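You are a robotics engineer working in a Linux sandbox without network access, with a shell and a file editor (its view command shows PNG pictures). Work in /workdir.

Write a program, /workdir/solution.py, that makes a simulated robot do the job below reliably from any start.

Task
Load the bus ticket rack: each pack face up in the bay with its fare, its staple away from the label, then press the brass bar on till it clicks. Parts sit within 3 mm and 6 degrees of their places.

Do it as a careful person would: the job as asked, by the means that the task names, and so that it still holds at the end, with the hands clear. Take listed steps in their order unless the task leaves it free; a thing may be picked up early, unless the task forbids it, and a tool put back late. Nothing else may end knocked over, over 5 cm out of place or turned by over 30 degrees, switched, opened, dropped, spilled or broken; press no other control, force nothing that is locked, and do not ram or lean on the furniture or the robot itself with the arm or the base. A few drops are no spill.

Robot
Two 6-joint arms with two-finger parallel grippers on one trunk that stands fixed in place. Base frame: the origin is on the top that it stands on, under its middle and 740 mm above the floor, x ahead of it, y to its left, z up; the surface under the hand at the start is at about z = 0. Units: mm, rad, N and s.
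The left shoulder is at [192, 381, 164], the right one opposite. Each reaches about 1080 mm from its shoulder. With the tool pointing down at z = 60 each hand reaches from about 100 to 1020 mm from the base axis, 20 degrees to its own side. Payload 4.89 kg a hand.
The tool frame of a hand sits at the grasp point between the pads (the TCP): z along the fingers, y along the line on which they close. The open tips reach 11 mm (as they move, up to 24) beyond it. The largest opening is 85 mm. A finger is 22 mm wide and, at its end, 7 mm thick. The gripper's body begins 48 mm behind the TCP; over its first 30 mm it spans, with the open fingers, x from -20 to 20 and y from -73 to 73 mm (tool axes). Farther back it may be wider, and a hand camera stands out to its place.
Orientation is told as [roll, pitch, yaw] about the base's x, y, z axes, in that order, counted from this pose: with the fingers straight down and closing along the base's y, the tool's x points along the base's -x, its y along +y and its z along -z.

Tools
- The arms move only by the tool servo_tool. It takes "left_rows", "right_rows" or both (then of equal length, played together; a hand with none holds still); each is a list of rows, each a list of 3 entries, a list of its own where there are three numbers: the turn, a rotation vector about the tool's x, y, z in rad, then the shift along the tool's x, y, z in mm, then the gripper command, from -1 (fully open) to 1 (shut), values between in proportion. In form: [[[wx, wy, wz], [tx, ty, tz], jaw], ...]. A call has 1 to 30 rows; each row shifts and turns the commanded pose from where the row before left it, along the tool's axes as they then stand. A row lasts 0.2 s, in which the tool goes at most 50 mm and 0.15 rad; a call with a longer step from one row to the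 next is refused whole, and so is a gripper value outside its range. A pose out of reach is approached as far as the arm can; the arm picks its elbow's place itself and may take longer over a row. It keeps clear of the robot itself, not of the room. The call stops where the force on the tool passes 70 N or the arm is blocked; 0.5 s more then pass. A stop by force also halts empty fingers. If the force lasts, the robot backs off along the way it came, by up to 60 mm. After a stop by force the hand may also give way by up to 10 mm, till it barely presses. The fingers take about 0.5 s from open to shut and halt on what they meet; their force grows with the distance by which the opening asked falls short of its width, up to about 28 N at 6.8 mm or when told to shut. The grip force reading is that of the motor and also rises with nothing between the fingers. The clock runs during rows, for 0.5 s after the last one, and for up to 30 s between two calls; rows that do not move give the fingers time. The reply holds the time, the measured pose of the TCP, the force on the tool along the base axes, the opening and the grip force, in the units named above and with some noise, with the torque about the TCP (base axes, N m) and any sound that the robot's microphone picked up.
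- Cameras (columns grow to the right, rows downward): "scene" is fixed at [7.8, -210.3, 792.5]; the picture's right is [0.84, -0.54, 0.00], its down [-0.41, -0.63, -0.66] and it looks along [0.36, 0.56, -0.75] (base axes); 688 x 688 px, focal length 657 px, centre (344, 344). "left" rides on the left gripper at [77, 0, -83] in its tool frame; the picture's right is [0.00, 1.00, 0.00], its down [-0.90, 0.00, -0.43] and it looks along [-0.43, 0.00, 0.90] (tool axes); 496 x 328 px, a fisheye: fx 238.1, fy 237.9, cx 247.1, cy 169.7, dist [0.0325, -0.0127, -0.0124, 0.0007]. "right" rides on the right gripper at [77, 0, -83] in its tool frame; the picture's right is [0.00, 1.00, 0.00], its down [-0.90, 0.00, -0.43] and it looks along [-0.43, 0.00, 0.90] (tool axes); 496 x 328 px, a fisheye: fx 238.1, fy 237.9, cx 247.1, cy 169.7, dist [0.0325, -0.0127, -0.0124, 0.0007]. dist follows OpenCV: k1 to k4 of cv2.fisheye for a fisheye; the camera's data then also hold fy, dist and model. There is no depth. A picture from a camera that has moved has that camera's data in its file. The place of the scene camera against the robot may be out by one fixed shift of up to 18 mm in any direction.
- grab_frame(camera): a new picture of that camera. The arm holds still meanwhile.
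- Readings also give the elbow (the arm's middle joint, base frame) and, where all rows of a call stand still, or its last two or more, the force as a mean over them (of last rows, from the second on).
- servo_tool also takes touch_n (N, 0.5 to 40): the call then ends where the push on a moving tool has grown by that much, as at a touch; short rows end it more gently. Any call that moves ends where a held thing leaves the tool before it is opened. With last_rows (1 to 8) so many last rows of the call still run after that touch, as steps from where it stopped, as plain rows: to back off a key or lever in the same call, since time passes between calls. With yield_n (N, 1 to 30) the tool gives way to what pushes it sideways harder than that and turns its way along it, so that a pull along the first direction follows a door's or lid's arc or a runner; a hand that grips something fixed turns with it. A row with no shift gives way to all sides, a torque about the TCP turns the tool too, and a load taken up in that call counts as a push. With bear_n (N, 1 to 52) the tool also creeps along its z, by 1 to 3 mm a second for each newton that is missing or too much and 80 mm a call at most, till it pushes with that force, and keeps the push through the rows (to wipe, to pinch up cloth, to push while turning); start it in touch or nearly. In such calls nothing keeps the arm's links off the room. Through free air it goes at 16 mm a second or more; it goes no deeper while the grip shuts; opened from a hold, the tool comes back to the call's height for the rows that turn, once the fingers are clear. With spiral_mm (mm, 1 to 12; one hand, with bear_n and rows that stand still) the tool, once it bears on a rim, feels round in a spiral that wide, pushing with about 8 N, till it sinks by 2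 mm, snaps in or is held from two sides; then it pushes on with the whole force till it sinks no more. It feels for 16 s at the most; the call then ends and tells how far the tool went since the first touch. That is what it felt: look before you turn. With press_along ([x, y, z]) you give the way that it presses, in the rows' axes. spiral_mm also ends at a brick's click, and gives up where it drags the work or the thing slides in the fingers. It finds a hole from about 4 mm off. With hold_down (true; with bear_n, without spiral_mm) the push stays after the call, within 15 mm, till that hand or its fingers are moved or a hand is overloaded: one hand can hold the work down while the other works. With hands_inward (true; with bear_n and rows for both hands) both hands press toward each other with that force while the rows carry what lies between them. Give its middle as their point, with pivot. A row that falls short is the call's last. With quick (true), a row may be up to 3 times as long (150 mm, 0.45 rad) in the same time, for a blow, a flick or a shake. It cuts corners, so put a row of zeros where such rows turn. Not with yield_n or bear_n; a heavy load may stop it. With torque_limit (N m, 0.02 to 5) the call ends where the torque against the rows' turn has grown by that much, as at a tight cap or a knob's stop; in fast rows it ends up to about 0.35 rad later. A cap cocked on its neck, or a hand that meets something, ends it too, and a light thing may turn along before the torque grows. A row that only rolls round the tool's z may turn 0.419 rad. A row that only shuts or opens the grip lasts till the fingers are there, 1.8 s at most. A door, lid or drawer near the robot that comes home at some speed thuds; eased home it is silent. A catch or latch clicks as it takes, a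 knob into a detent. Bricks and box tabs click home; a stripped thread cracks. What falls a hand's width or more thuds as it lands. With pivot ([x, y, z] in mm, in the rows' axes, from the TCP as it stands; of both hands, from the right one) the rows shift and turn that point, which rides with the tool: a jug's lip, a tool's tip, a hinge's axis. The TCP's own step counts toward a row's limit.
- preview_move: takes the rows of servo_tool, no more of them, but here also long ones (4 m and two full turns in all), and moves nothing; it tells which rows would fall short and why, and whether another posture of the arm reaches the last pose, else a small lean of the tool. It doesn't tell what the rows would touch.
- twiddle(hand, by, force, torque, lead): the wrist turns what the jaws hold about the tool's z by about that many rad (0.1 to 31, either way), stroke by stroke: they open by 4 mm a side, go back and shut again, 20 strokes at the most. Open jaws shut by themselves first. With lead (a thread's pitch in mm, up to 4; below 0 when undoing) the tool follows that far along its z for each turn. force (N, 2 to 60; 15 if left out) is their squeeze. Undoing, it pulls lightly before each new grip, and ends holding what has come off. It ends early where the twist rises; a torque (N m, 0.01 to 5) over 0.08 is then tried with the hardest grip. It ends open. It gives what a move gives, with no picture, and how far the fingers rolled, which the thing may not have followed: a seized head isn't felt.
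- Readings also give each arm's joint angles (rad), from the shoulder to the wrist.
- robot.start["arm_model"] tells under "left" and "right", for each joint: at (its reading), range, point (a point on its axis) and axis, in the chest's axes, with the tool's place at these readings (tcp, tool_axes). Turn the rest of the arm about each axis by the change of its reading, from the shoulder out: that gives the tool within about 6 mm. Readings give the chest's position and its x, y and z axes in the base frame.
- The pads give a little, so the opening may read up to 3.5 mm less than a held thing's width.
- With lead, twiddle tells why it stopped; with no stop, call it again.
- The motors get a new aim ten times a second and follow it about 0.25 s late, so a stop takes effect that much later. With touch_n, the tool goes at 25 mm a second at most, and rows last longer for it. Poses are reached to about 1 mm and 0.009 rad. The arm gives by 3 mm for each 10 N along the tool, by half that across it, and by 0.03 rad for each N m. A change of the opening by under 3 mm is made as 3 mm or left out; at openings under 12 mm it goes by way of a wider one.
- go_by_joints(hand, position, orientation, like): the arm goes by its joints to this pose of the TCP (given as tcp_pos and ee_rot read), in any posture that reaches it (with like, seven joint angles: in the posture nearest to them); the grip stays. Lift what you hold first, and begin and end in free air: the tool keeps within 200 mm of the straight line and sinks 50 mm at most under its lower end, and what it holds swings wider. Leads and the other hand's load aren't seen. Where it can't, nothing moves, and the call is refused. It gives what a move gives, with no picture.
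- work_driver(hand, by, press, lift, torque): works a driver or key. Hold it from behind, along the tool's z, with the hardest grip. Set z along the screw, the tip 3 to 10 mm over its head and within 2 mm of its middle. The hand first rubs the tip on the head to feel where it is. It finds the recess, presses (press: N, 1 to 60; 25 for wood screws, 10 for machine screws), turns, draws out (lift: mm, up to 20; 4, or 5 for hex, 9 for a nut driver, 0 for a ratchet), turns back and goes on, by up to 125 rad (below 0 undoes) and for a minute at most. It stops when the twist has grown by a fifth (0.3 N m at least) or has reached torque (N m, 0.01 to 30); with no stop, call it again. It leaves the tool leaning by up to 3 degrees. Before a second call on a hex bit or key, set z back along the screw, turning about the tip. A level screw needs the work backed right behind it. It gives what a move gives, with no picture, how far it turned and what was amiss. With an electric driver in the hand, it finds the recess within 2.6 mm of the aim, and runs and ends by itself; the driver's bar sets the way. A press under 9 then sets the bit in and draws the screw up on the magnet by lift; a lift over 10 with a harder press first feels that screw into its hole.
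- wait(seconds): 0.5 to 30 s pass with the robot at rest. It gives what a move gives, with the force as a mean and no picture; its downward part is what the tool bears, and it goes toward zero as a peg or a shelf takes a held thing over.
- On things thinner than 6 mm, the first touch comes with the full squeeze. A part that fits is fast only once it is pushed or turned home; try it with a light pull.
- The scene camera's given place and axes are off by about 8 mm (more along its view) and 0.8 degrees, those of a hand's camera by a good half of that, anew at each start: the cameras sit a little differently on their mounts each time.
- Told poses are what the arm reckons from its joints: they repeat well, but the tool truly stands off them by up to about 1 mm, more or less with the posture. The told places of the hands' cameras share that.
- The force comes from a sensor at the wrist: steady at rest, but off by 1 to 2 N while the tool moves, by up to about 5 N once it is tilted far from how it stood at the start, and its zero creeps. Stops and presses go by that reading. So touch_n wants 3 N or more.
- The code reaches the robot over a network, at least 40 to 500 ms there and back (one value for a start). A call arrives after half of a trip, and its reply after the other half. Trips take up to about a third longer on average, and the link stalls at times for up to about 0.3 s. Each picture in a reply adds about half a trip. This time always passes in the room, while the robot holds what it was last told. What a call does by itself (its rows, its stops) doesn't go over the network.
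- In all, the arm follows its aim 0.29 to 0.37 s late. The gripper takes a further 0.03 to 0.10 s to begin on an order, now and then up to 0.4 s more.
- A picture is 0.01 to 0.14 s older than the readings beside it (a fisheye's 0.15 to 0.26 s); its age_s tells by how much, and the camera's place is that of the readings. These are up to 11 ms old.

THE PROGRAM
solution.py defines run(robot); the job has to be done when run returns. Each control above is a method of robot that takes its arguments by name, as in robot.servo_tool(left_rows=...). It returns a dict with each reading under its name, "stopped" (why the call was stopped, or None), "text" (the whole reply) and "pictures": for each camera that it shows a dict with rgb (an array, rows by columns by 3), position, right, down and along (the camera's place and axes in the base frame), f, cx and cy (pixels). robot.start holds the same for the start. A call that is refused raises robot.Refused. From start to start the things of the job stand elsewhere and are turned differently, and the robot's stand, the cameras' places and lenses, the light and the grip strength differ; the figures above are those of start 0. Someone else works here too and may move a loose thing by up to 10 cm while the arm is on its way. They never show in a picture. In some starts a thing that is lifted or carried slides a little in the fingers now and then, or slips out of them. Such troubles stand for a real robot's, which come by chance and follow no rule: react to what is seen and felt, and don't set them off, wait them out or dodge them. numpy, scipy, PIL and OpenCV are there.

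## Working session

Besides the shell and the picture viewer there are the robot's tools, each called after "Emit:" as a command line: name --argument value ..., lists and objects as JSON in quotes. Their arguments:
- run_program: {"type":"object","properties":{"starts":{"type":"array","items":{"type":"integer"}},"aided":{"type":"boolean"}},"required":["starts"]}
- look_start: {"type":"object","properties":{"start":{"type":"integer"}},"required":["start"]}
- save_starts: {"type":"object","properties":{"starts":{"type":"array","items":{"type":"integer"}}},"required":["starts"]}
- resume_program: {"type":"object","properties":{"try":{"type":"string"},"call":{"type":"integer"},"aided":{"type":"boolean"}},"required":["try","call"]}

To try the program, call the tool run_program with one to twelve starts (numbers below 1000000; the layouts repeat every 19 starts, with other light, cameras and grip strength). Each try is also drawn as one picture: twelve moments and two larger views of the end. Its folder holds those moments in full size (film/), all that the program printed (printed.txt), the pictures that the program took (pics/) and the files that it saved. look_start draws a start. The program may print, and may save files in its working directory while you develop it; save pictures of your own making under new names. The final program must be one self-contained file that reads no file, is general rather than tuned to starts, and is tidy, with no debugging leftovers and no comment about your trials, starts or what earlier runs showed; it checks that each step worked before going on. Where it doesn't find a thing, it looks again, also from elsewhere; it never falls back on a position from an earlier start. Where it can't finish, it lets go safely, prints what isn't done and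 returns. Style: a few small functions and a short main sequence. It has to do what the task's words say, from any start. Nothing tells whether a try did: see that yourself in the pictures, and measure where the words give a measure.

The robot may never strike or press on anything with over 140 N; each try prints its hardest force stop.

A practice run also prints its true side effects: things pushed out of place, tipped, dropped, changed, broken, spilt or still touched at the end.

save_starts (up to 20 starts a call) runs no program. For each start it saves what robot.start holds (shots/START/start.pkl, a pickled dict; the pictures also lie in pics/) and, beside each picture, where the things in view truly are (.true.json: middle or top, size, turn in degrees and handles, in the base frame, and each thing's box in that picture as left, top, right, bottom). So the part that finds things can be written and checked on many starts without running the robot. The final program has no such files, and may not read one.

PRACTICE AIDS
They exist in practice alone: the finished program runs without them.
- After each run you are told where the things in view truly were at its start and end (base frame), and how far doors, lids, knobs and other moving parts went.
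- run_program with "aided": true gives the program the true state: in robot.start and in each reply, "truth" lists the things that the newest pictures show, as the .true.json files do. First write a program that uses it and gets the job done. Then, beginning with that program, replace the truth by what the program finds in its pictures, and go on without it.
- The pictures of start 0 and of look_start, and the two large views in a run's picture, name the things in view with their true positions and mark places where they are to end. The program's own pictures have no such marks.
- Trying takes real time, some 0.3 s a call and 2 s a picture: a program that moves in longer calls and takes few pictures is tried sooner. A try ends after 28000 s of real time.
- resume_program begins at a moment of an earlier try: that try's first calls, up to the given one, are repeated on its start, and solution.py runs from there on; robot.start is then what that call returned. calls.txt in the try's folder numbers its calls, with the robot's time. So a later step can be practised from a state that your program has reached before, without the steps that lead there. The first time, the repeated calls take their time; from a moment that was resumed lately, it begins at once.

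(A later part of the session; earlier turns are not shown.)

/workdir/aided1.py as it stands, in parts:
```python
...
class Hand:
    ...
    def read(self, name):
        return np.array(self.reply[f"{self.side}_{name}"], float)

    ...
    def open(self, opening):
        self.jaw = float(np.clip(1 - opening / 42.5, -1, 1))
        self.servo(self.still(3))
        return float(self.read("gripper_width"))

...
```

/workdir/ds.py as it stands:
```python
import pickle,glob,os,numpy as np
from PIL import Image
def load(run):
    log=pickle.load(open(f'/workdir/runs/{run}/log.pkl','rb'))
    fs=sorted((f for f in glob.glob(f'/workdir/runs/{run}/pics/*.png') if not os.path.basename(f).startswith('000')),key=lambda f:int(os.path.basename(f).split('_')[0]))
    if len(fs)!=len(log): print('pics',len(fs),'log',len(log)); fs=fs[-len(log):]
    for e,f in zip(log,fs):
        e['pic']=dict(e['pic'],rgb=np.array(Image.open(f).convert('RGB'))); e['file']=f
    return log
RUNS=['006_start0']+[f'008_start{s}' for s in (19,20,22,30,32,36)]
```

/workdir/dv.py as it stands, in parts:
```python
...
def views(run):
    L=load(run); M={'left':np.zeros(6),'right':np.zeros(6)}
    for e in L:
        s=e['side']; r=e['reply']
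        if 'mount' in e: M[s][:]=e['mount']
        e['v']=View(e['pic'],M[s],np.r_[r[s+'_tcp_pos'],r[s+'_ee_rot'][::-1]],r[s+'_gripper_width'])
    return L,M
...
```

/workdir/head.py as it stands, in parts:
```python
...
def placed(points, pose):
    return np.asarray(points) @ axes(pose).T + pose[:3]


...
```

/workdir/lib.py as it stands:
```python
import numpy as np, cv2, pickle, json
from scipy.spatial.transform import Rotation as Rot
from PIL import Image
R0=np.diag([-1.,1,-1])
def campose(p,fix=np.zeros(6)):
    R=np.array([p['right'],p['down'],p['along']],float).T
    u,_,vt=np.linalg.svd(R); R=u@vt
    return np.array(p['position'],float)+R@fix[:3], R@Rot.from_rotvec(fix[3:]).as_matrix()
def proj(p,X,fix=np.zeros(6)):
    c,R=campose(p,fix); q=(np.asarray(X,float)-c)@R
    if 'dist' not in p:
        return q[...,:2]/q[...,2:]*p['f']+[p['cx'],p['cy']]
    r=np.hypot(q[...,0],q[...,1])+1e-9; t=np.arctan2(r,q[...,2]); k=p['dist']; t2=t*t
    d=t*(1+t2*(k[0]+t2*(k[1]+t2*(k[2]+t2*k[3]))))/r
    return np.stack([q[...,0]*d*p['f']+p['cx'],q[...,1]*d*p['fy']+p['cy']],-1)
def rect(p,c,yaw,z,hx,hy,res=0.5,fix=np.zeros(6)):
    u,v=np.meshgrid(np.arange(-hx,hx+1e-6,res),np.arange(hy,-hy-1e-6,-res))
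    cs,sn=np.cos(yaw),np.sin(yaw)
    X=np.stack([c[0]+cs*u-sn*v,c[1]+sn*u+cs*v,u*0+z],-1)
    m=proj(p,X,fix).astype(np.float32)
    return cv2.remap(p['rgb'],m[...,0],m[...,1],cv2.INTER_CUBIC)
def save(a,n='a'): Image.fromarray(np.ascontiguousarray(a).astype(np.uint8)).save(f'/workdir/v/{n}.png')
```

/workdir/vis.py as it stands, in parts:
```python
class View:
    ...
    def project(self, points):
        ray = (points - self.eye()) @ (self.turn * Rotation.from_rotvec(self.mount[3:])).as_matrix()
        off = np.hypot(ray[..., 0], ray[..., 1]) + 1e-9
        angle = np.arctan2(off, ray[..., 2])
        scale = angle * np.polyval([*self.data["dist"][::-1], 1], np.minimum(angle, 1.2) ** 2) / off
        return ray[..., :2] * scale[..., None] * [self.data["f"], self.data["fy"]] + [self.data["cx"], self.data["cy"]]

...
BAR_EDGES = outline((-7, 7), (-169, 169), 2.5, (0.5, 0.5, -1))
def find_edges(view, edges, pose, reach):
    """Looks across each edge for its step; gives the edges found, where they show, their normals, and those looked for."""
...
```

View /workdir/runs/023_start173/film.png

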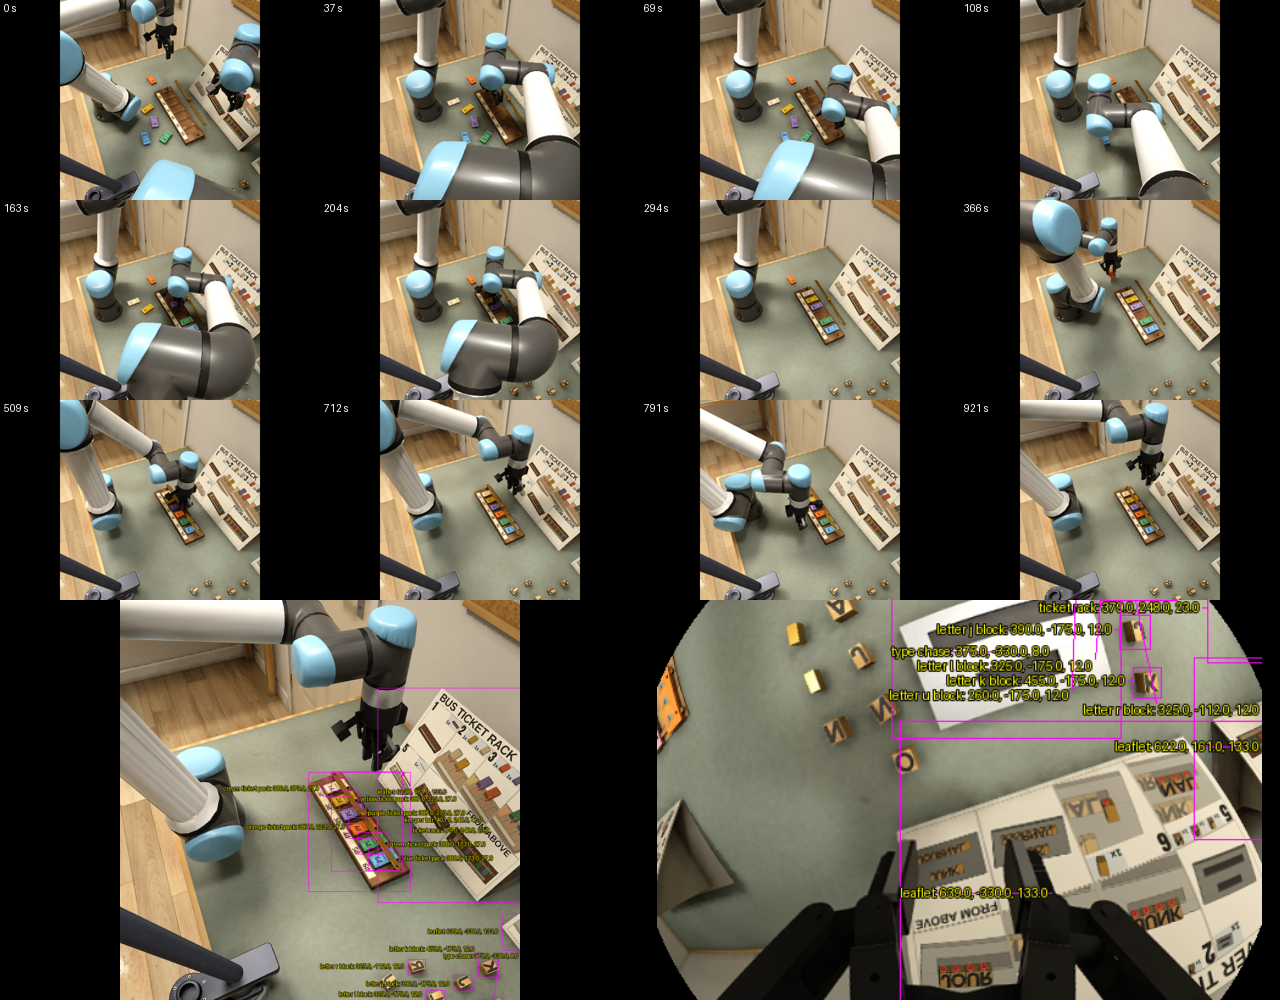

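```bash
cd /workdir && for f in runs/02[1-3]*/trace.txt; do echo -n "$(echo $f | cut -d/ -f2) "; awk '/check_bays/{f=1} f' $f | grep "bear_n\|touch_n': 4" | head -4 | sed -E "s/.*servo \{'([a-z_]+)': ([0-9]+)\} \(([-0-9.]+) ([-0-9.]+) ([-0-9.]+)[^)]*\) (\[[^]]*\]) [0-9.]+(.*)/\1\2 z=\5 \6\7;/" | tr '\n' ' '; echo; done; echo; sed -n '/^389 check_bays/,/^450  find_bar/p' runs/023_start173/trace.txt | cut -c1-150
```

```text
021_start113 touch_n4 z=75.4 [0.2, -0.6, -1.4] touch; bear_n10 z=67.0 [-0.7, 0.9, 0.8] ; bear_n32 z=63.8 [-8.2, 1.5, 29.1]  heard: snap; 
021_start131 touch_n4 z=75.0 [-0.2, 1.5, -1.4] touch; bear_n10 z=67.7 [-1.6, 2.2, -0.6] ; bear_n32 z=63.8 [-12.4, 4.9, 28.8]  heard: snap; 
021_start146 touch_n4 z=66.9 [-0.7, 0.2, -1.1] touch; bear_n10 z=66.7 [-2.2, -1.9, 8.9] ; bear_n32 z=63.5 [-6.2, -7.8, 30.0]  heard: snap; 
021_start57 touch_n4 z=75.5 [-0.4, 2.0, -0.3] touch; bear_n10 z=69.3 [-1.1, 1.5, -0.8] ; bear_n32 z=63.9 [-11.6, 0.8, 29.1]  heard: snap; 
021_start68 touch_n4 z=54.0 [1.5, 0.9, 1.1] touch; bear_n8 z=50.7 [2.6, -0.7, 4.7] ; touch_n4 z=27.2 [0.2, 1.3, 1.7] touch; touch_n4 z=48.7 [-0.2, 0.7, 1.4] touch; 
021_start71 touch_n4 z=66.9 [-0.1, -0.1, -2.5] touch; bear_n10 z=66.8 [-1.8, 1.0, 4.8] ; bear_n32 z=63.8 [-8.1, 5.5, 30.0]  heard: snap; 
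022_start158 touch_n4 z=67.0 [0.5, -0.3, -0.9] touch; bear_n10 z=66.9 [-1.0, -2.4, 8.6] ; bear_n32 z=63.5 [-5.9, -9.2, 30.9]  heard: snap; 
022_start159 touch_n4 z=75.3 [-0.7, -0.6, -2.0] touch; bear_n10 z=66.7 [-6.8, 1.6, 9.5] ; bear_n32 z=63.8 [-13.7, 3.3, 32.0]  heard: snap; 
022_start160 touch_n4 z=66.7 [0.0, 0.0, -1.2] touch; bear_n10 z=66.5 [-1.8, -2.0, 8.4] ; bear_n32 z=63.5 [-6.4, -8.0, 28.9]  heard: snap; 
022_start161 touch_n4 z=75.8 [0.8, 0.1, -2.1] touch; touch_n4 z=75.0 [0.1, 0.4, -1.8] touch; bear_n10 z=66.5 [-2.5, -2.5, -1.2] ; bear_n32 z=63.4 [-9.1, -1.5, 29.6]  heard: snap; 
022_start162 touch_n4 z=67.4 [0.2, 0.0, -1.6] touch; bear_n10 z=67.1 [-2.2, 1.1, 7.8] ; bear_n32 z=63.7 [-4.4, 3.6, 29.0]  heard: snap; 
022_start163 touch_n4 z=76.0 [-0.7, 0.3, -1.5] touch; bear_n10 z=75.9 [-0.1, 0.3, 7.9] ; touch_n4 z=66.2 [-0.8, 0.3, -1.7] touch; bear_n10 z=66.1 [-2.3, -1.8, 6.9] ; 
022_start164 touch_n4 z=67.3 [0.1, -0.3, -2.1] touch; bear_n10 z=67.2 [-1.7, -2.2, 7.8] ; bear_n32 z=63.4 [-6.6, -9.4, 30.1]  heard: snap; 
022_start165 touch_n4 z=66.9 [-0.4, 0.1, -1.7] touch; bear_n10 z=66.8 [-2.3, -2.6, 8.5] ; bear_n32 z=63.6 [-6.8, -9.2, 31.0]  heard: snap; 
022_start166 touch_n4 z=69.9 [-0.5, 0.2, -2.4] touch; bear_n10 z=66.6 [-6.8, -0.2, 8.9] ; bear_n32 z=63.8 [-10.0, -0.9, 30.3]  heard: snap; 
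022_start167 touch_n4 z=67.4 [0.7, 0.6, -2.4] touch; bear_n10 z=67.2 [-1.1, -1.3, 6.6] ; bear_n32 z=63.6 [-5.7, -8.3, 29.4]  heard: snap; 
022_start168 touch_n4 z=67.1 [0.4, -0.2, -1.7] touch; bear_n10 z=66.8 [-2.7, 0.5, 8.4] ; bear_n32 z=63.9 [-8.3, 1.9, 27.5]  heard: snap; 
022_start169 touch_n4 z=66.9 [-0.4, 1.4, -1.6] touch; bear_n10 z=66.6 [-3.5, 2.8, 8.9] ; bear_n32 z=63.6 [-10.9, 3.5, 29.7]  heard: snap; 
023_start170 touch_n4 z=66.9 [0.5, 0.0, -1.9] touch; bear_n10 z=66.7 [-1.5, 0.3, 6.2] ; bear_n32 z=63.9 [-8.9, 2.7, 31.0]  heard: snap; 
023_start171 touch_n4 z=75.5 [0.1, -0.1, -2.2] touch; bear_n10 z=67.2 [-3.3, 0.6, 6.7] ; bear_n32 z=63.3 [-9.3, 2.6, 28.0]  heard: snap; 
023_start172 touch_n4 z=67.1 [0.2, 0.3, -0.6] touch; bear_n10 z=66.9 [-1.9, 0.5, 6.1] ; bear_n32 z=63.8 [-9.3, 2.0, 32.0]  heard: snap; 
023_start173 touch_n4 z=76.5 [-0.2, -0.4, -1.6] touch; bear_n10 z=71.4 [-0.8, -2.4, 3.2] ; bear_n32 z=69.9 [-7.9, -0.5, 28.4] ; bear_n42 z=69.7 [-7.9, -2.1, 39.2] ; 
023_start174 touch_n4 z=67.4 [0.1, -0.4, -1.8] touch; bear_n10 z=67.1 [-2.0, -2.6, 7.8] ; bear_n32 z=63.7 [-5.3, -11.2, 30.5]  heard: snap; 
023_start175 touch_n4 z=67.4 [0.9, -0.1, -2.3] touch; bear_n10 z=66.9 [-2.6, 0.4, 8.3] ; bear_n32 z=63.9 [-8.8, 2.2, 30.2]  heard: snap; 
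023_start176 touch_n4 z=67.1 [0.3, 0.4, -1.6] touch; bear_n10 z=66.9 [-1.7, -2.3, 8.5] ; bear_n32 z=63.3 [-5.6, -7.7, 30.1]  heard: snap; 
023_start177 touch_n4 z=67.0 [0.6, 0.2, -0.8] touch; bear_n10 z=66.8 [-1.3, -2.3, 8.9] ; bear_n32 z=63.8 [-5.4, -8.3, 28.2]  heard: snap; 
023_start178 touch_n4 z=66.8 [-0.4, 0.1, -3.3] touch; bear_n10 z=66.6 [-3.3, 0.5, 7.2] ; bear_n32 z=64.3 [-9.8, 1.6, 29.5]  heard: snap; 
023_start179 touch_n4 z=74.9 [-0.7, 0.0, -1.5] touch; bear_n10 z=74.5 [-2.1, -2.2, 8.0] ; touch_n4 z=66.7 [-0.3, 0.3, -2.0] touch; bear_n10 z=66.5 [-1.9, -1.7, 8.5] ; 
023_start180 touch_n4 z=67.2 [-0.1, 0.4, -1.8] touch; bear_n10 z=66.9 [-2.9, 0.6, 8.7] ; bear_n32 z=63.4 [-9.3, 1.8, 32.0]  heard: snap; 
023_start181 touch_n4 z=67.1 [-0.3, -0.3, -2.5] touch; bear_n10 z=66.9 [-2.8, 0.2, 7.6] ; bear_n32 z=63.9 [-8.6, 2.9, 27.5]  heard: snap; 

389 check_bays -> None
394   look 35 (472.8 208.3 102.1 -3.2 0.2 -0.1)
397   look 36 (483.2 388.0 101.6 -3.2 0.2 -0.1)
400   look 37 (517.5 295.8 166.9 -3.2 0.2 -0.1)
400   search brass -> [(480.0 298.0 5.0 -3.2),0.90]
400   search brass -> [(478.0 302.0 15.0 -3.2),0.82]
400   search brass -> [(474.0 292.0 25.0 -3.2),0.67]
400   search brass -> [(472.0 302.0 35.0 -3.2),0.50]
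400   search brass -> [(470.0 300.0 45.0 -3.2),0.33]
400   fit_edges -> [(479.9 299.0 2.5 -2.7 0.0 -0.1),0.97]
400   fit_edges -> [(479.9 299.1 2.5 -2.8 0.0 -0.1),0.97]
400   fit_edges -> [(479.9 299.0 2.5 -2.8 0.0 -0.1),0.97]
400  find_bar -> (479.9 299.0 2.5 -2.7 0.0 -0.1)
413   servo {'touch_n': 6} (480.5 299.0 31.6 -2.7 -0.2 0.1) [-0.5, -0.4, 0.5] 35.9 
417  take -> True
420   look 38 (400.1 248.5 94.4 0.2 0.2 0.1)
420   search brass -> [(402.0 250.0 65.6 0.9),0.72]
420   fit_edges -> [(399.5 248.5 65.5 0.3 0.2 0.1),0.61]
420    fit_edges -> [(380.0 247.8 24.0 0.4),0.81]
420   check_rack -> True
425   servo {'touch_n': 6} (401.8 248.0 79.9 0.2 -0.1 -0.1) [0.1, -0.1, -1.4] 18.1 
427   servo {'touch_n': 4} (401.6 248.0 76.5 0.2 -0.1 -0.2) [-0.2, -0.4, -1.6] 18.1 touch
429   servo {'bear_n': 10} (402.0 247.6 71.4 0.2 -0.1 0.2) [-0.8, -2.4, 3.2] 18.1 
429  lower_bar -> True
431   servo {'bear_n': 32} (402.7 247.7 69.9 0.2 -0.1 0.3) [-7.9, -0.5, 28.4] 18.1 
434   servo {'bear_n': 42} (402.8 247.6 69.7 0.2 0.0 0.5) [-7.9, -2.1, 39.2] 18.1 
434  press_home -> None
444   look 39 (403.3 157.8 102.8 0.2 0.0 -0.2)
447   look 40 (401.7 337.7 102.1 0.2 0.0 -0.2)
450   look 41 (442.6 247.9 167.0 0.2 0.0 0.2)
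450   search brass -> [(422.0 234.0 5.0 -0.5),0.35]
450   search brass -> [(416.0 234.0 15.0 -0.5),0.47]
450   search brass -> [(410.0 240.0 25.0 -0.5),0.61]
450   search brass -> [(406.0 248.0 35.0 -0.5),0.75]
450   search brass -> [(402.0 254.0 45.0 -0.5),0.79]
450   fit_edges -> [(401.6 248.7 42.6 -0.0 0.0 1.9),0.75]
450   fit_edges -> [(401.6 248.7 42.6 1.9),0.75]
450   fit_edges -> [(401.6 248.7 42.6 -0.0 0.0 1.9),0.75]
450    fit_edges -> [(378.5 248.2 24.0 0.4),0.68]
450   check_rack -> True
450  find_bar -> (401.6 248.7 42.6 -0.0 0.0 1.9)
```

```bash
cd /workdir && awk '$1>=105 && $1<=170' runs/023_start177/trace.txt | cut -c1-150; echo; awk '$1>=140 && $1<=240' runs/023_start171/trace.txt | grep -v "no route" | cut -c1-150
```

```text
105   plan_grasp -> [(399.4 -34.1 28.3 -88.8),32.00,0.00]
115    look 13 (399.7 -34.0 97.1 -88.7 0.0 0.1)
115    search blue -> [(374.0 -96.0 12.0 -90.0),0.62]
115    flat_pack blue -> [(368.2 -99.5 7.0 83.1),0.62]
115   inspect_pack blue -> [(368.2 -99.5 7.0 83.1),True]
115   plan_grasp -> [(368.2 -99.5 28.3 83.1),32.00,0.00]
126  approach_pack blue -> [(368.2 -99.5 7.0 83.1),[(368.2 -99.5 28.3 83.1),32.00,0.00]]
129   servo {'touch_n': 6} (367.9 -99.4 43.6 83.1 -0.1 -0.2) [0.7, 0.6, -0.1] 45.4 touch
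130  take -> False
130  insert blue -> None
132   plan_grasp -> [(367.9 -99.4 22.8 -6.9),64.00,0.00]
140    look 14 (368.1 -98.9 90.8 -6.9 0.2 0.0)
140    search blue -> [(368.0 -98.0 12.0 81.9),0.97]
140    flat_pack blue -> [(369.1 -98.8 7.0 81.9),0.74]
140   inspect_pack blue -> [(369.1 -98.8 7.0 81.9),True]
140   plan_grasp -> [(369.1 -98.8 22.8 -8.1),64.00,0.00]
142  approach_pack blue -> [(369.1 -98.8 7.0 81.9),[(369.1 -98.8 22.8 -8.1),64.00,0.00]]
146   servo {'touch_n': 6} (369.1 -99.3 23.1 -7.9 0.2 0.0) [-0.3, -0.7, 0.7] 78.7 
149  take -> True
160   servo {'touch_n': 4} (230.5 0.3 23.5 -90.1) [0.2, 0.0, 1.5] 64.0 touch
162  set_aside -> (230.5 0.3 7.7 -0.1)
165   plan_grasp -> [(230.5 0.3 28.3 -0.1),32.00,0.00]
170    look 15 (231.0 0.8 95.5 0.1 0.3 -0.1)
170    search blue -> [(230.0 2.0 12.0 3.1),0.95]
170    flat_pack blue -> [(231.2 1.1 7.0 0.2),0.75]
170   inspect_pack blue -> [(231.2 1.1 7.0 0.2),True]
170   plan_grasp -> [(231.2 1.1 28.3 0.2),32.00,0.00]

140  take -> True
143   look 16 (387.1 100.4 83.1 3.0 -0.1 0.0)
143   held_pack -> (-0.2 0.3 -21.4 -0.0)
143    fit_edges -> [(373.0 225.0 24.0 2.9),0.93]
143   check_rack -> True
147   servo {'touch_n': 6} (387.2 100.8 55.5 3.0 -0.1 0.0) [0.0, 0.2, 0.2] 31.9 
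149   servo {'touch_n': 4} (387.6 100.5 48.4 3.0 -0.1 0.0) [-0.1, 0.2, 0.7] 31.9 touch
151  insert blue -> None
152  look 17 (387.4 100.3 83.8 3.0 -0.1 0.0)
152   fit_edges -> [(373.2 225.0 24.0 2.9),0.93]
152  check_rack -> True
152  in_bay blue -> True
152 load_pack blue -> None
173   plan_grasp -> None
179    look 18 (151.8 256.5 118.0 135.3 0.1 0.1)
179    search green -> [(98.0 312.0 12.0 -11.2),0.90]
179    flat_pack green -> [(95.9 313.8 7.0 -11.8),0.78]
179   inspect_pack green -> [(95.9 313.8 7.0 -11.8),True]
199   plan_grasp -> None
215    servo {'touch_n': 4} (111.3 298.7 39.6 -44.7 34.7 0.1) [1.2, 0.1, 1.4] 0.0 touch
220    servo {'bear_n': 5, 'press_along': [-0.564642473395035, -8.326672684688674e-17, 0.8253356149096785]} (168.4 242.3 39.5 -44.7 34.9 0.2) [-1.1, 1
221   draw_out -> (152.5 257.3 7.0 -11.8)
223   plan_grasp -> [(152.5 257.3 28.3 168.2),32.00,0.00]
233    look 19 (152.8 257.1 95.3 168.2 0.1 0.2)
233    search green -> [(154.0 256.0 12.0 -11.2),0.98]
233    flat_pack green -> [(152.6 256.6 7.0 -12.1),0.79]
233   inspect_pack green -> [(152.6 256.6 7.0 -12.1),True]
233   plan_grasp -> [(152.6 256.6 28.3 167.9),32.00,0.00]
236  approach_pack green -> [(152.6 256.6 7.0 -12.1),[(152.6 256.6 28.3 167.9),32.00,0.00]]
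239   servo {'touch_n': 6} (152.4 257.1 27.3 168.1 0.1 0.2) [0.1, 0.4, 0.3] 45.9 
```

```bash
cd /workdir && cat dv.py; awk '$1>=290 && $1<=390' runs/023_start173/trace.txt | grep -v "no route" | cut -c1-150; awk '$1>=776' runs/023_start173/trace.txt | grep -v "no route\|search" | cut -c1-150
```

```text
exec(''.join(open(f'/workdir/{n}.py').read() for n in('head','vis','motion','job')))
from ds import load,RUNS
from lib import save
import pickle
def views(run):
    L=load(run); M={'left':np.zeros(6),'right':np.zeros(6)}
    for e in L:
        s=e['side']; r=e['reply']
        if 'mount' in e: M[s][:]=e['mount']
        e['v']=View(e['pic'],M[s],np.r_[r[s+'_tcp_pos'],r[s+'_ee_rot'][::-1]],r[s+'_gripper_width'])
    return L,M
def true(e,n):
    t=e['truth'][n]; return pose_of(*t['centre'],wrap(np.radians(t['yaw']+90)))
def show(p): return np.r_[p[:3],np.degrees(p[3:])].round(2).tolist()
def calibrated(run):
    L,M=views(run)
    if run in RUNS:
        m=pickle.load(open('/workdir/v/mounts.pkl','rb'))[run]
        for s in M: M[s][:]=m[s]
    return L
def diff(a,b): d=a-b; d[3:]=wrap(d[3:]); return d
def sheet(L,idx,cols=3,k=1):
    ims=[L[i]['pic']['rgb'] if np.isscalar(i) else i for i in idx]
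    while len(ims)%cols: ims.append(ims[0]*0)
    save(cv2.resize(np.vstack([np.hstack(ims[i:i+cols]) for i in range(0,len(ims),cols)]),None,fx=k,fy=k))
CORNERS=np.array(list(product((-1,1),repeat=3)))
def drawbox(v,pose,half,im=None,col=(255,0,255)):
    im=v.data['rgb'].copy() if im is None else im
    for i,a in enumerate(CORNERS):
        for b in CORNERS[:i]:
            if np.abs(a-b).sum()==2: cv2.polylines(im,[np.int32(8*v.project(placed(np.linspace(a,b,8)*half,pose)))],False,col,1,cv2.LINE_AA,3)
    return im
315    look 25 (337.5 248.3 163.5 -179.7 0.2 0.0)
328    look 26 (377.2 247.6 109.4 90.3 -0.1 -0.1)
334    look 27 (397.6 247.9 164.3 0.5 0.2 -0.1)
337    look 28 (391.4 347.7 82.2 0.5 0.1 -0.1)
342    look 29 (392.3 147.6 82.1 0.0 -0.2 0.1)
342    search wood -> [(378.0 248.0 24.0 -0.4),0.52]
342    fit_edges -> [(381.8 210.8 15.1 0.1),0.14]
342    fit_edges -> [(380.4 210.6 18.3 180.1),0.17]
342    fit_edges -> [(381.6 249.8 15.6 0.2),0.90]
342    fit_edges -> [(371.4 233.5 37.1 180.2),0.39]
342    fit_edges -> [(381.6 249.8 15.6 0.2),0.90]
342    fit_edges -> [(381.5 249.9 15.6 180.1),0.54]
342    fit_edges -> [(381.6 249.8 15.6 0.2),0.90]
342    fit_edges -> [(378.4 255.0 22.4 180.1),0.38]
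342    fit_edges -> [(381.5 288.3 15.5 0.2),0.12]
342    fit_edges -> [(379.1 290.4 20.6 180.1),0.11]
342    fit_edges -> [(378.2 247.8 24.0 0.3),0.86]
342    fit_edges -> [(378.4 247.9 24.0 0.3),0.90]
342   calibrate -> None
349   plan_grasp -> [(352.8 525.8 28.3 94.0),32.00,0.00]
354    look 30 (352.1 525.7 96.7 93.9 0.0 -0.3)
354    search orange -> [(354.0 526.0 12.0 -90.0),0.92]
354    flat_pack orange -> [(353.8 526.7 7.0 93.6),0.77]
354   inspect_pack orange -> [(353.8 526.7 7.0 93.6),True]
354   plan_grasp -> [(353.8 526.7 28.3 93.6),32.00,0.00]
358  approach_pack orange -> [(353.8 526.7 7.0 93.6),[(353.8 526.7 28.3 93.6),32.00,0.00]]
362   servo {'touch_n': 6} (353.6 526.3 28.5 93.5 -0.2 0.1) [-0.4, -0.1, 0.8] 46.2 
366  take -> True
372   look 31 (386.1 223.7 83.8 0.4 -0.1 0.1)
372   held_pack -> (-0.5 0.2 -21.8 -0.0)
372    fit_edges -> [(378.8 247.9 24.0 0.4),0.78]
372   check_rack -> True
376   servo {'touch_n': 6} (386.9 223.0 55.9 0.4 -0.1 0.1) [-0.3, 0.3, 0.3] 31.8 
379   servo {'touch_n': 4} (387.0 223.0 48.9 0.4 -0.1 0.1) [-0.4, 0.4, 1.2] 31.8 touch
381  insert orange -> None
382  look 32 (386.9 223.0 83.7 0.4 0.1 -0.3)
382   fit_edges -> [(378.8 248.0 24.0 0.4),0.72]
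382  check_rack -> True
382  in_bay orange -> True
382 load_pack orange -> None
386  look 33 (414.6 323.2 91.8 0.4 0.3 0.0)
386   fit_edges -> [(378.3 248.1 24.0 0.5),0.86]
386  check_rack -> True
386  in_bay cream -> True
386  in_bay yellow -> True
386  in_bay purple -> True
389  look 34 (415.0 172.8 91.2 0.4 0.3 0.0)
389   fit_edges -> [(378.1 248.1 24.0 0.4),0.90]
389  check_rack -> True
389  in_bay orange -> True
389  in_bay green -> True
389  in_bay blue -> True
389 check_bays -> None
776   look 68 (445.3 246.9 167.3 -0.7 0.1 0.0)
776   fit_edges -> [(404.3 248.0 42.9 -0.7 0.0 2.0),0.78]
776   fit_edges -> [(404.3 248.0 42.9 -0.7 0.0 2.0),0.78]
776   fit_edges -> [(404.3 248.0 42.8 -0.7 0.0 2.0),0.77]
776    fit_edges -> [(379.4 248.1 24.0 0.4),0.73]
776   check_rack -> True
793   look 69 (364.6 248.3 116.9 179.5 0.2 -0.1)
793   tumbled_bar -> (404.8 248.2 42.6 -0.5 2.0 2.0)
793  find_bar -> (404.8 248.2 42.6 -0.5 2.0 2.0)
808   servo {'touch_n': 6} (405.9 246.8 72.3 -1.0 0.1 0.1) [-0.2, -0.8, 0.2] 35.5 
812  take -> True
813   look 70 (401.1 247.9 94.8 0.3 0.0 0.1)
813   fit_edges -> [(396.9 248.9 68.4 -0.6 0.0 0.1),0.52]
813    fit_edges -> [(379.2 247.9 24.0 0.3),0.68]
813   check_rack -> True
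818   servo {'touch_n': 6} (405.4 246.9 77.7 1.3 0.0 -0.1) [-0.5, -0.5, -1.7] 18.1 
820   servo {'touch_n': 4} (405.2 246.9 76.7 1.4) [-0.3, -0.6, -1.7] 18.1 touch
824   look 71 (401.2 248.9 94.4 0.3 0.0 0.1)
824   fit_edges -> [(398.8 249.9 66.0 0.2 -0.0 0.1),0.48]
824    fit_edges -> [(380.4 248.3 24.0 0.8),0.84]
824   check_rack -> True
829   servo {'touch_n': 6} (404.7 247.9 78.9 0.8) [-0.6, -0.2, -2.2] 18.1 
831   servo {'touch_n': 4} (404.4 247.6 76.5 0.8 0.0 0.1) [-0.7, -0.9, -2.4] 18.1 touch
832   servo {'bear_n': 10} (404.7 248.0 71.8 0.9 0.0 -0.3) [-3.4, 0.5, 4.9] 18.1 
838   look 72 (401.8 248.4 94.5 0.8)
838   fit_edges -> [(388.8 249.4 81.0 2.0 -0.0 0.0),0.78]
838    fit_edges -> [(379.3 248.0 24.0 0.3),0.77]
838   check_rack -> True
842   servo {'touch_n': 6} (413.6 246.8 70.6 -0.7 0.0 -0.4) [-0.4, -0.9, -2.3] 18.1 touch
846   look 73 (401.2 247.9 94.4 0.3 -0.2 0.1)
846   fit_edges -> [(394.5 249.0 70.7 1.5 -0.2 0.1),0.59]
846    fit_edges -> [(380.3 247.9 24.0 -0.0),0.74]
846   check_rack -> True
851   servo {'touch_n': 6} (408.7 247.0 74.2 -1.2 -0.2 0.1) [0.0, -0.8, -2.3] 18.1 
853   servo {'touch_n': 4} (408.7 246.7 71.4 -1.3 0.2 -0.3) [-0.2, -0.8, -2.0] 18.1 touch
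855   servo {'bear_n': 10} (409.5 246.2 70.9 -1.3 0.1 -0.2) [-2.7, 0.4, 7.8] 18.1 
860   look 74 (401.5 247.7 94.2 0.1 0.2 0.4)
860   fit_edges -> [(393.9 248.9 71.7 1.4 0.2 0.4),0.69]
860    fit_edges -> [(379.3 248.1 24.0 0.4),0.74]
860   check_rack -> True
865   servo {'touch_n': 6} (408.8 246.9 76.0 -0.9 0.1 -0.1) [-0.4, -0.8, -1.8] 18.1 touch
865  lower_bar -> False
866  servo {'touch_n': 4} (409.0 247.1 75.7 -0.9 0.1 -0.1) [-0.4, -0.5, -2.3] 18.1 touch
874   look 75 (407.8 156.9 101.6 -0.9 -0.1 0.3)
877   look 76 (410.3 336.2 101.7 -0.9 0.1 -0.1)
879   look 77 (448.6 246.0 167.1 -0.9 0.1 0.0)
879   fit_edges -> [(407.2 248.2 36.9 -2.0 0.0 -0.2),0.85]
879   fit_edges -> [(407.2 248.2 36.9 -2.0 0.0 -0.2),0.85]
879   fit_edges -> [(407.2 248.2 36.9 -2.0 0.0 -0.2),0.85]
879    fit_edges -> [(379.3 248.3 24.0 0.3),0.76]
879   check_rack -> True
879  find_bar -> (407.2 248.2 36.9 -2.0 0.0 -0.2)
893   servo {'touch_n': 6} (407.2 248.4 65.3 -2.0 0.1 0.0) [-0.2, -0.9, 0.3] 35.5 
897  take -> True
899   look 78 (401.7 248.8 93.8 0.5)
899   fit_edges -> [(401.9 248.7 64.8 0.5),0.57]
899    fit_edges -> [(379.3 248.1 24.0 0.3),0.77]
899   check_rack -> True
904   servo {'touch_n': 6} (401.2 248.0 79.7 0.5 -0.1 0.0) [-0.2, -0.6, -2.0] 18.1 
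908   servo {'touch_n': 4} (400.8 247.9 67.4 0.5) [0.1, -0.6, -2.3] 18.1 touch
910   servo {'bear_n': 10} (401.1 247.7 67.1 0.5 -0.1 0.0) [-3.1, -0.2, 7.8] 18.1 
910  lower_bar -> True
912   servo {'bear_n': 32} (401.2 247.9 63.9 0.5 -0.1 0.0) [-9.1, 1.3, 28.8] 18.1  heard: snap
912  press_home -> None
```

```bash
cd /workdir && for f in runs/02[1-3]*/trace.txt; do echo -n "$(echo $f | cut -d/ -f2) "; python3 - $f <<'E'
import sys,re
L=open(sys.argv[1]).read().split('\n')
i=[k for k,l in enumerate(L) if 'check_bays' in l]
if not i: print(); sys.exit()
L=L[i[-1]:]
j=[k for k,l in enumerate(L) if 'take -> True' in l]
if not j: print(); sys.exit()
seg=L[j[0]:]
fe=[l.split('->')[1].strip() for l in seg if 'fit_edges' in l]
look=[l for l in seg if 'look' in l][0].split('(')[1]
fb=[l.split('->')[1] for l in seg if 'find_bar' in l]
print('tool',look[:22],'bar',fe[0],'rack',fe[1],'| end',fe[-1],fb[-1], fe[-2][-6:])
E
done
```

```text
021_start113 tool 412.4 239.0 94.3 -2.6  bar [(411.7 239.0 66.3 -3.0 0.0 -0.1),0.51] rack [(390.3 240.8 24.0 -2.6),0.50] | end [(390.9 240.2 24.0 -2.6),0.83]  (412.4 239.2 37.0 -2.5 0.0 0.1) ,0.76]
021_start131 tool 384.8 204.0 94.6 9.6) bar [(383.8 204.0 66.3 9.7),0.53] rack [(363.7 200.5 24.0 9.4),0.65] | end [(363.7 200.5 24.0 9.6),0.54]  (385.0 204.0 36.7 9.5 0.0 0.1) ,0.67]
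021_start146 tool 404.2 220.1 94.2 0.5 0 bar [(404.1 220.2 65.6 0.4 0.1 -0.2),0.57] rack [(383.0 219.6 24.0 0.5),0.92] | end [(382.4 219.6 24.0 0.5),0.88]  (404.3 219.4 36.8 0.5 0.0 0.3) ,0.67]
021_start57 tool 470.9 147.6 101.5 1.4) bar [(495.9 300.2 2.2 3.0 0.0 0.4),0.96] rack [(495.9 300.2 2.2 3.0 0.0 0.4),0.96] | end [(372.9 225.1 24.0 3.0),0.82]  (394.9 226.0 36.4 3.2 0.0 0.3) ,0.74]
021_start68 
021_start71 tool 400.1 229.5 94.7 -0.2) bar [(399.9 229.4 65.9 0.2 0.0 -0.2),0.70] rack [(377.7 229.4 24.0 0.0),0.71] | end [(377.6 229.2 24.0 -0.0),0.80]  (399.3 229.5 37.0 -0.1) ,0.77]
022_start158 tool 392.8 253.6 94.5 -5.1  bar [(393.4 253.6 65.7 -5.2 -0.1 0.0),0.65] rack [(371.4 255.8 24.0 -5.3),0.93] | end [(371.4 256.1 24.0 -5.4),0.95]  (393.0 253.8 37.0 -5.2) ,0.79]
022_start159 tool 398.4 230.0 94.4 0.3 - bar [(398.0 230.1 66.6 0.5 -0.1 -0.0),0.54] rack [(377.6 229.7 24.0 0.1),0.71] | end [(377.5 229.4 24.0 0.2),0.78]  (399.2 229.3 36.8 0.2 0.0 0.1) ,0.71]
022_start160 tool 409.5 232.2 94.3 -2.7  bar [(408.6 232.3 66.3 -2.8 -0.1 -0.0),0.63] rack [(388.3 233.0 24.0 -2.7),0.62] | end [(388.4 233.2 24.0 -2.7),0.79]  (409.8 231.4 36.7 -2.6 0.0 0.3) ,0.72]
022_start161 tool 405.4 258.1 93.4 2.2 0 bar [(402.9 258.1 67.4 2.1 0.0 -0.1),0.54] rack [(383.8 257.9 24.0 2.3),0.75] | end [(383.8 257.7 24.0 2.2),0.82]  (405.7 258.2 36.6 2.3 0.0 0.2) ,0.71]
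022_start162 tool 399.5 193.8 94.1 0.2 0 bar [(399.8 193.8 64.8 0.6 0.0 -0.1),0.70] rack [(377.9 194.0 24.0 0.1),0.75] | end [(377.7 194.2 24.0 0.2),0.65]  (399.3 194.2 36.8 0.2 0.0 0.1) ,0.73]
022_start163 tool 346.4 162.3 94.5 1.2 0 bar [(344.0 162.5 66.5 1.2 0.1 0.4),0.41] rack [(367.8 162.5 24.0 -178.7),0.89] | end [(368.2 162.6 24.0 -178.7),1.00]  (346.0 161.2 36.6 1.5 0.0 0.4) ,0.67]
022_start164 tool 481.9 140.7 102.4 0.9  bar [(480.1 230.4 2.5 0.8 0.0 0.1),0.96] rack [(480.1 230.4 2.5 0.8 0.0 0.1),0.96] | end [(390.9 245.7 24.0 -0.6),0.88]  (412.5 245.1 36.9 -0.6 0.0 0.1) ,0.79]
022_start165 tool 404.8 220.4 94.1 0.4 0 bar [(404.9 220.4 65.2 0.6 0.1 -0.1),0.60] rack [(383.2 220.1 24.0 -0.0),0.82] | end [(382.9 220.3 24.0 0.5),0.81]  (404.5 220.4 36.8 0.4 0.0 0.1) ,0.71]
022_start166 tool 398.4 230.4 94.0 0.1 0 bar [(397.3 230.5 66.2 -0.4 0.2 0.0),0.60] rack [(377.0 230.9 24.0 -0.0),0.90] | end [(377.2 230.5 24.0 -0.0),0.80]  (398.7 230.5 36.8 -0.0) ,0.72]
022_start167 tool 394.7 204.9 93.9 2.0 0 bar [(394.5 204.7 65.4 2.1 0.0 -0.2),0.61] rack [(373.3 204.0 24.0 1.8),0.77] | end [(373.2 204.2 24.0 1.7),0.96]  (394.8 204.8 36.9 1.7 0.0 -0.1) ,0.81]
022_start168 tool 404.8 195.0 94.2 2.4 0 bar [(404.2 195.0 66.1 2.2 0.0 -0.2),0.60] rack [(382.7 194.2 24.0 2.3),0.73] | end [(382.8 193.7 24.0 2.3),0.78]  (404.1 194.3 37.2 2.4 0.0 0.2) ,0.78]
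022_start169 tool 384.4 203.6 93.9 9.6 0 bar [(384.3 203.6 65.6 9.7 0.2 0.1),0.62] rack [(363.1 200.5 24.0 9.6),0.73] | end [(363.3 200.3 24.0 9.6),0.83]  (384.7 203.6 37.2 9.6 0.0 0.2) ,0.76]
023_start170 tool 413.4 240.7 94.3 -2.4  bar [(412.5 240.8 65.6 -2.8 -0.1 0.0),0.60] rack [(391.2 242.0 24.0 -2.6),0.78] | end [(391.0 241.8 24.0 -2.5),0.79]  (412.9 240.5 36.5 -2.5 0.0 0.2) ,0.72]
023_start171 tool 393.4 225.6 94.6 2.6) bar [(392.6 225.7 66.3 2.6),0.54] rack [(372.0 224.3 24.0 2.9),0.72] | end [(372.1 224.1 24.0 2.9),0.74]  (393.4 225.3 37.0 2.9 0.0 0.1) ,0.75]
023_start172 tool 393.5 253.4 93.9 1.6 0 bar [(393.6 253.2 65.9 1.5 0.2 -0.2),0.62] rack [(371.7 253.4 24.0 1.6),0.93] | end [(371.8 252.8 24.0 1.6),0.75]  (393.2 253.5 37.1 1.6 0.0 0.1) ,0.79]
023_start173 tool 400.1 248.5 94.4 0.2 0 bar [(399.5 248.5 65.5 0.3 0.2 0.1),0.61] rack [(380.0 247.8 24.0 0.4),0.81] | end [(379.3 248.1 24.0 0.3),0.77]  (407.2 248.2 36.9 -2.0 0.0 -0.2) ,0.57]
023_start174 tool 404.0 228.3 93.9 -1.5  bar [(404.2 228.4 64.9 -1.8 0.3 0.0),0.63] rack [(382.8 228.3 24.0 -1.4),0.64] | end [(382.5 228.3 24.0 -1.4),0.78]  (404.4 226.9 36.8 -1.2 0.0 0.4) ,0.76]
023_start175 tool 401.1 190.4 93.9 3.8 0 bar [(401.0 190.3 65.8 3.6 0.0 -0.1),0.64] rack [(379.7 189.4 24.0 3.8),0.93] | end [(379.4 189.3 24.0 3.8),0.78]  (400.7 190.7 37.3 3.9 0.0 0.1) ,0.76]
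023_start176 tool 402.7 220.0 94.5 -0.5  bar [(402.5 220.1 65.8 -0.2 0.1 0.1),0.59] rack [(381.4 219.7 24.0 -0.9),0.66] | end [(381.5 220.0 24.0 -0.8),0.93]  (403.0 219.5 37.0 -0.8) ,0.68]
023_start177 tool 392.2 252.7 94.2 -4.8  bar [(392.3 252.7 65.7 -4.7 -0.4 -0.0),0.62] rack [(371.4 255.3 24.0 -5.3),0.82] | end [(371.2 255.9 24.0 -5.2),0.83]  (393.0 253.3 36.6 -5.2 0.0 0.2) ,0.74]
023_start178 tool 399.6 229.6 94.1 -0.2  bar [(398.7 229.6 66.4 -0.5 0.3 -0.2),0.65] rack [(377.7 230.3 24.0 -0.0),0.82] | end [(377.5 229.9 24.0 -0.0),0.77]  (399.3 229.5 36.9 0.1 0.0 0.3) ,0.78]
023_start179 tool 408.5 231.5 94.1 -2.8  bar [(407.3 231.5 66.4 -2.7 -0.1 0.1),0.61] rack [(387.0 232.0 24.0 -2.8),0.81] | end [(387.1 232.5 24.0 -2.8),0.80]  (408.7 231.2 36.6 -2.8 0.0 0.1) ,0.74]
023_start180 tool 406.4 258.2 94.0 2.0 0 bar [(405.9 258.2 65.9 1.7 0.0 -0.1),0.70] rack [(384.9 257.6 24.0 2.2),0.65] | end [(384.6 257.2 24.0 2.1),0.67]  (406.4 257.9 37.1 2.3 0.0 0.3) ,0.74]
023_start181 tool 399.9 193.3 94.1 -0.1) bar [(402.6 193.5 65.8 -0.0),0.58] rack [(378.2 193.8 24.0 0.2),0.64] | end [(378.4 193.5 24.0 0.1),0.77]  (400.0 193.2 36.6 0.2 0.0 0.2) ,0.75]
```

```bash
cd /workdir && cat ds.py lib.py | head -60; cat > t24.py <<'E'
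from dv import *
ims=[]
for run,i,bar in (('023_start173',38,(399.5,248.5,65.5,0.3,0.2,0.1)),('023_start173',72,(388.8,249.4,81.0,2.0,0,0))):
    L,M=views(run); v=L[i]['v']; b=np.r_[bar[:3],np.radians(bar[3:])]
    im=cv2.resize(v.data['rgb'],None,fx=3,fy=3,interpolation=cv2.INTER_CUBIC)
    f,seen,ac,w=find_edges(v,BAR_EDGES,b,3)
    for p in v.project(placed(w[:,:3],b)): cv2.circle(im,tuple(np.int32((p+0.5)*3-0.5)),2,(255,0,255),-1)
    for p in seen: cv2.circle(im,tuple(np.int32((p+0.5)*3-0.5)),2,(0,255,255),-1)
    ims.append(im[250:750])
save(np.vstack(ims))
E
python3 t24.py; ls -t v | head -3
```

```text
import pickle,glob,os,numpy as np
from PIL import Image
def load(run):
    log=pickle.load(open(f'/workdir/runs/{run}/log.pkl','rb'))
    fs=sorted((f for f in glob.glob(f'/workdir/runs/{run}/pics/*.png') if not os.path.basename(f).startswith('000')),key=lambda f:int(os.path.basename(f).split('_')[0]))
    if len(fs)!=len(log): print('pics',len(fs),'log',len(log)); fs=fs[-len(log):]
    for e,f in zip(log,fs):
        e['pic']=dict(e['pic'],rgb=np.array(Image.open(f).convert('RGB'))); e['file']=f
    return log
RUNS=['006_start0']+[f'008_start{s}' for s in (19,20,22,30,32,36)]
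import numpy as np, cv2, pickle, json
from scipy.spatial.transform import Rotation as Rot
from PIL import Image
R0=np.diag([-1.,1,-1])
def campose(p,fix=np.zeros(6)):
    R=np.array([p['right'],p['down'],p['along']],float).T
    u,_,vt=np.linalg.svd(R); R=u@vt
    return np.array(p['position'],float)+R@fix[:3], R@Rot.from_rotvec(fix[3:]).as_matrix()
def proj(p,X,fix=np.zeros(6)):
    c,R=campose(p,fix); q=(np.asarray(X,float)-c)@R
    if 'dist' not in p:
        return q[...,:2]/q[...,2:]*p['f']+[p['cx'],p['cy']]
    r=np.hypot(q[...,0],q[...,1])+1e-9; t=np.arctan2(r,q[...,2]); k=p['dist']; t2=t*t
    d=t*(1+t2*(k[0]+t2*(k[1]+t2*(k[2]+t2*k[3]))))/r
    return np.stack([q[...,0]*d*p['f']+p['cx'],q[...,1]*d*p['fy']+p['cy']],-1)
def rect(p,c,yaw,z,hx,hy,res=0.5,fix=np.zeros(6)):
    u,v=np.meshgrid(np.arange(-hx,hx+1e-6,res),np.arange(hy,-hy-1e-6,-res))
    cs,sn=np.cos(yaw),np.sin(yaw)
    X=np.stack([c[0]+cs*u-sn*v,c[1]+sn*u+cs*v,u*0+z],-1)
    m=proj(p,X,fix).astype(np.float32)
    return cv2.remap(p['rgb'],m[...,0],m[...,1],cv2.INTER_CUBIC)
def save(a,n='a'): Image.fromarray(np.ascontiguousarray(a).astype(np.uint8)).save(f'/workdir/v/{n}.png')
a.png
c.txt
o.txt
```

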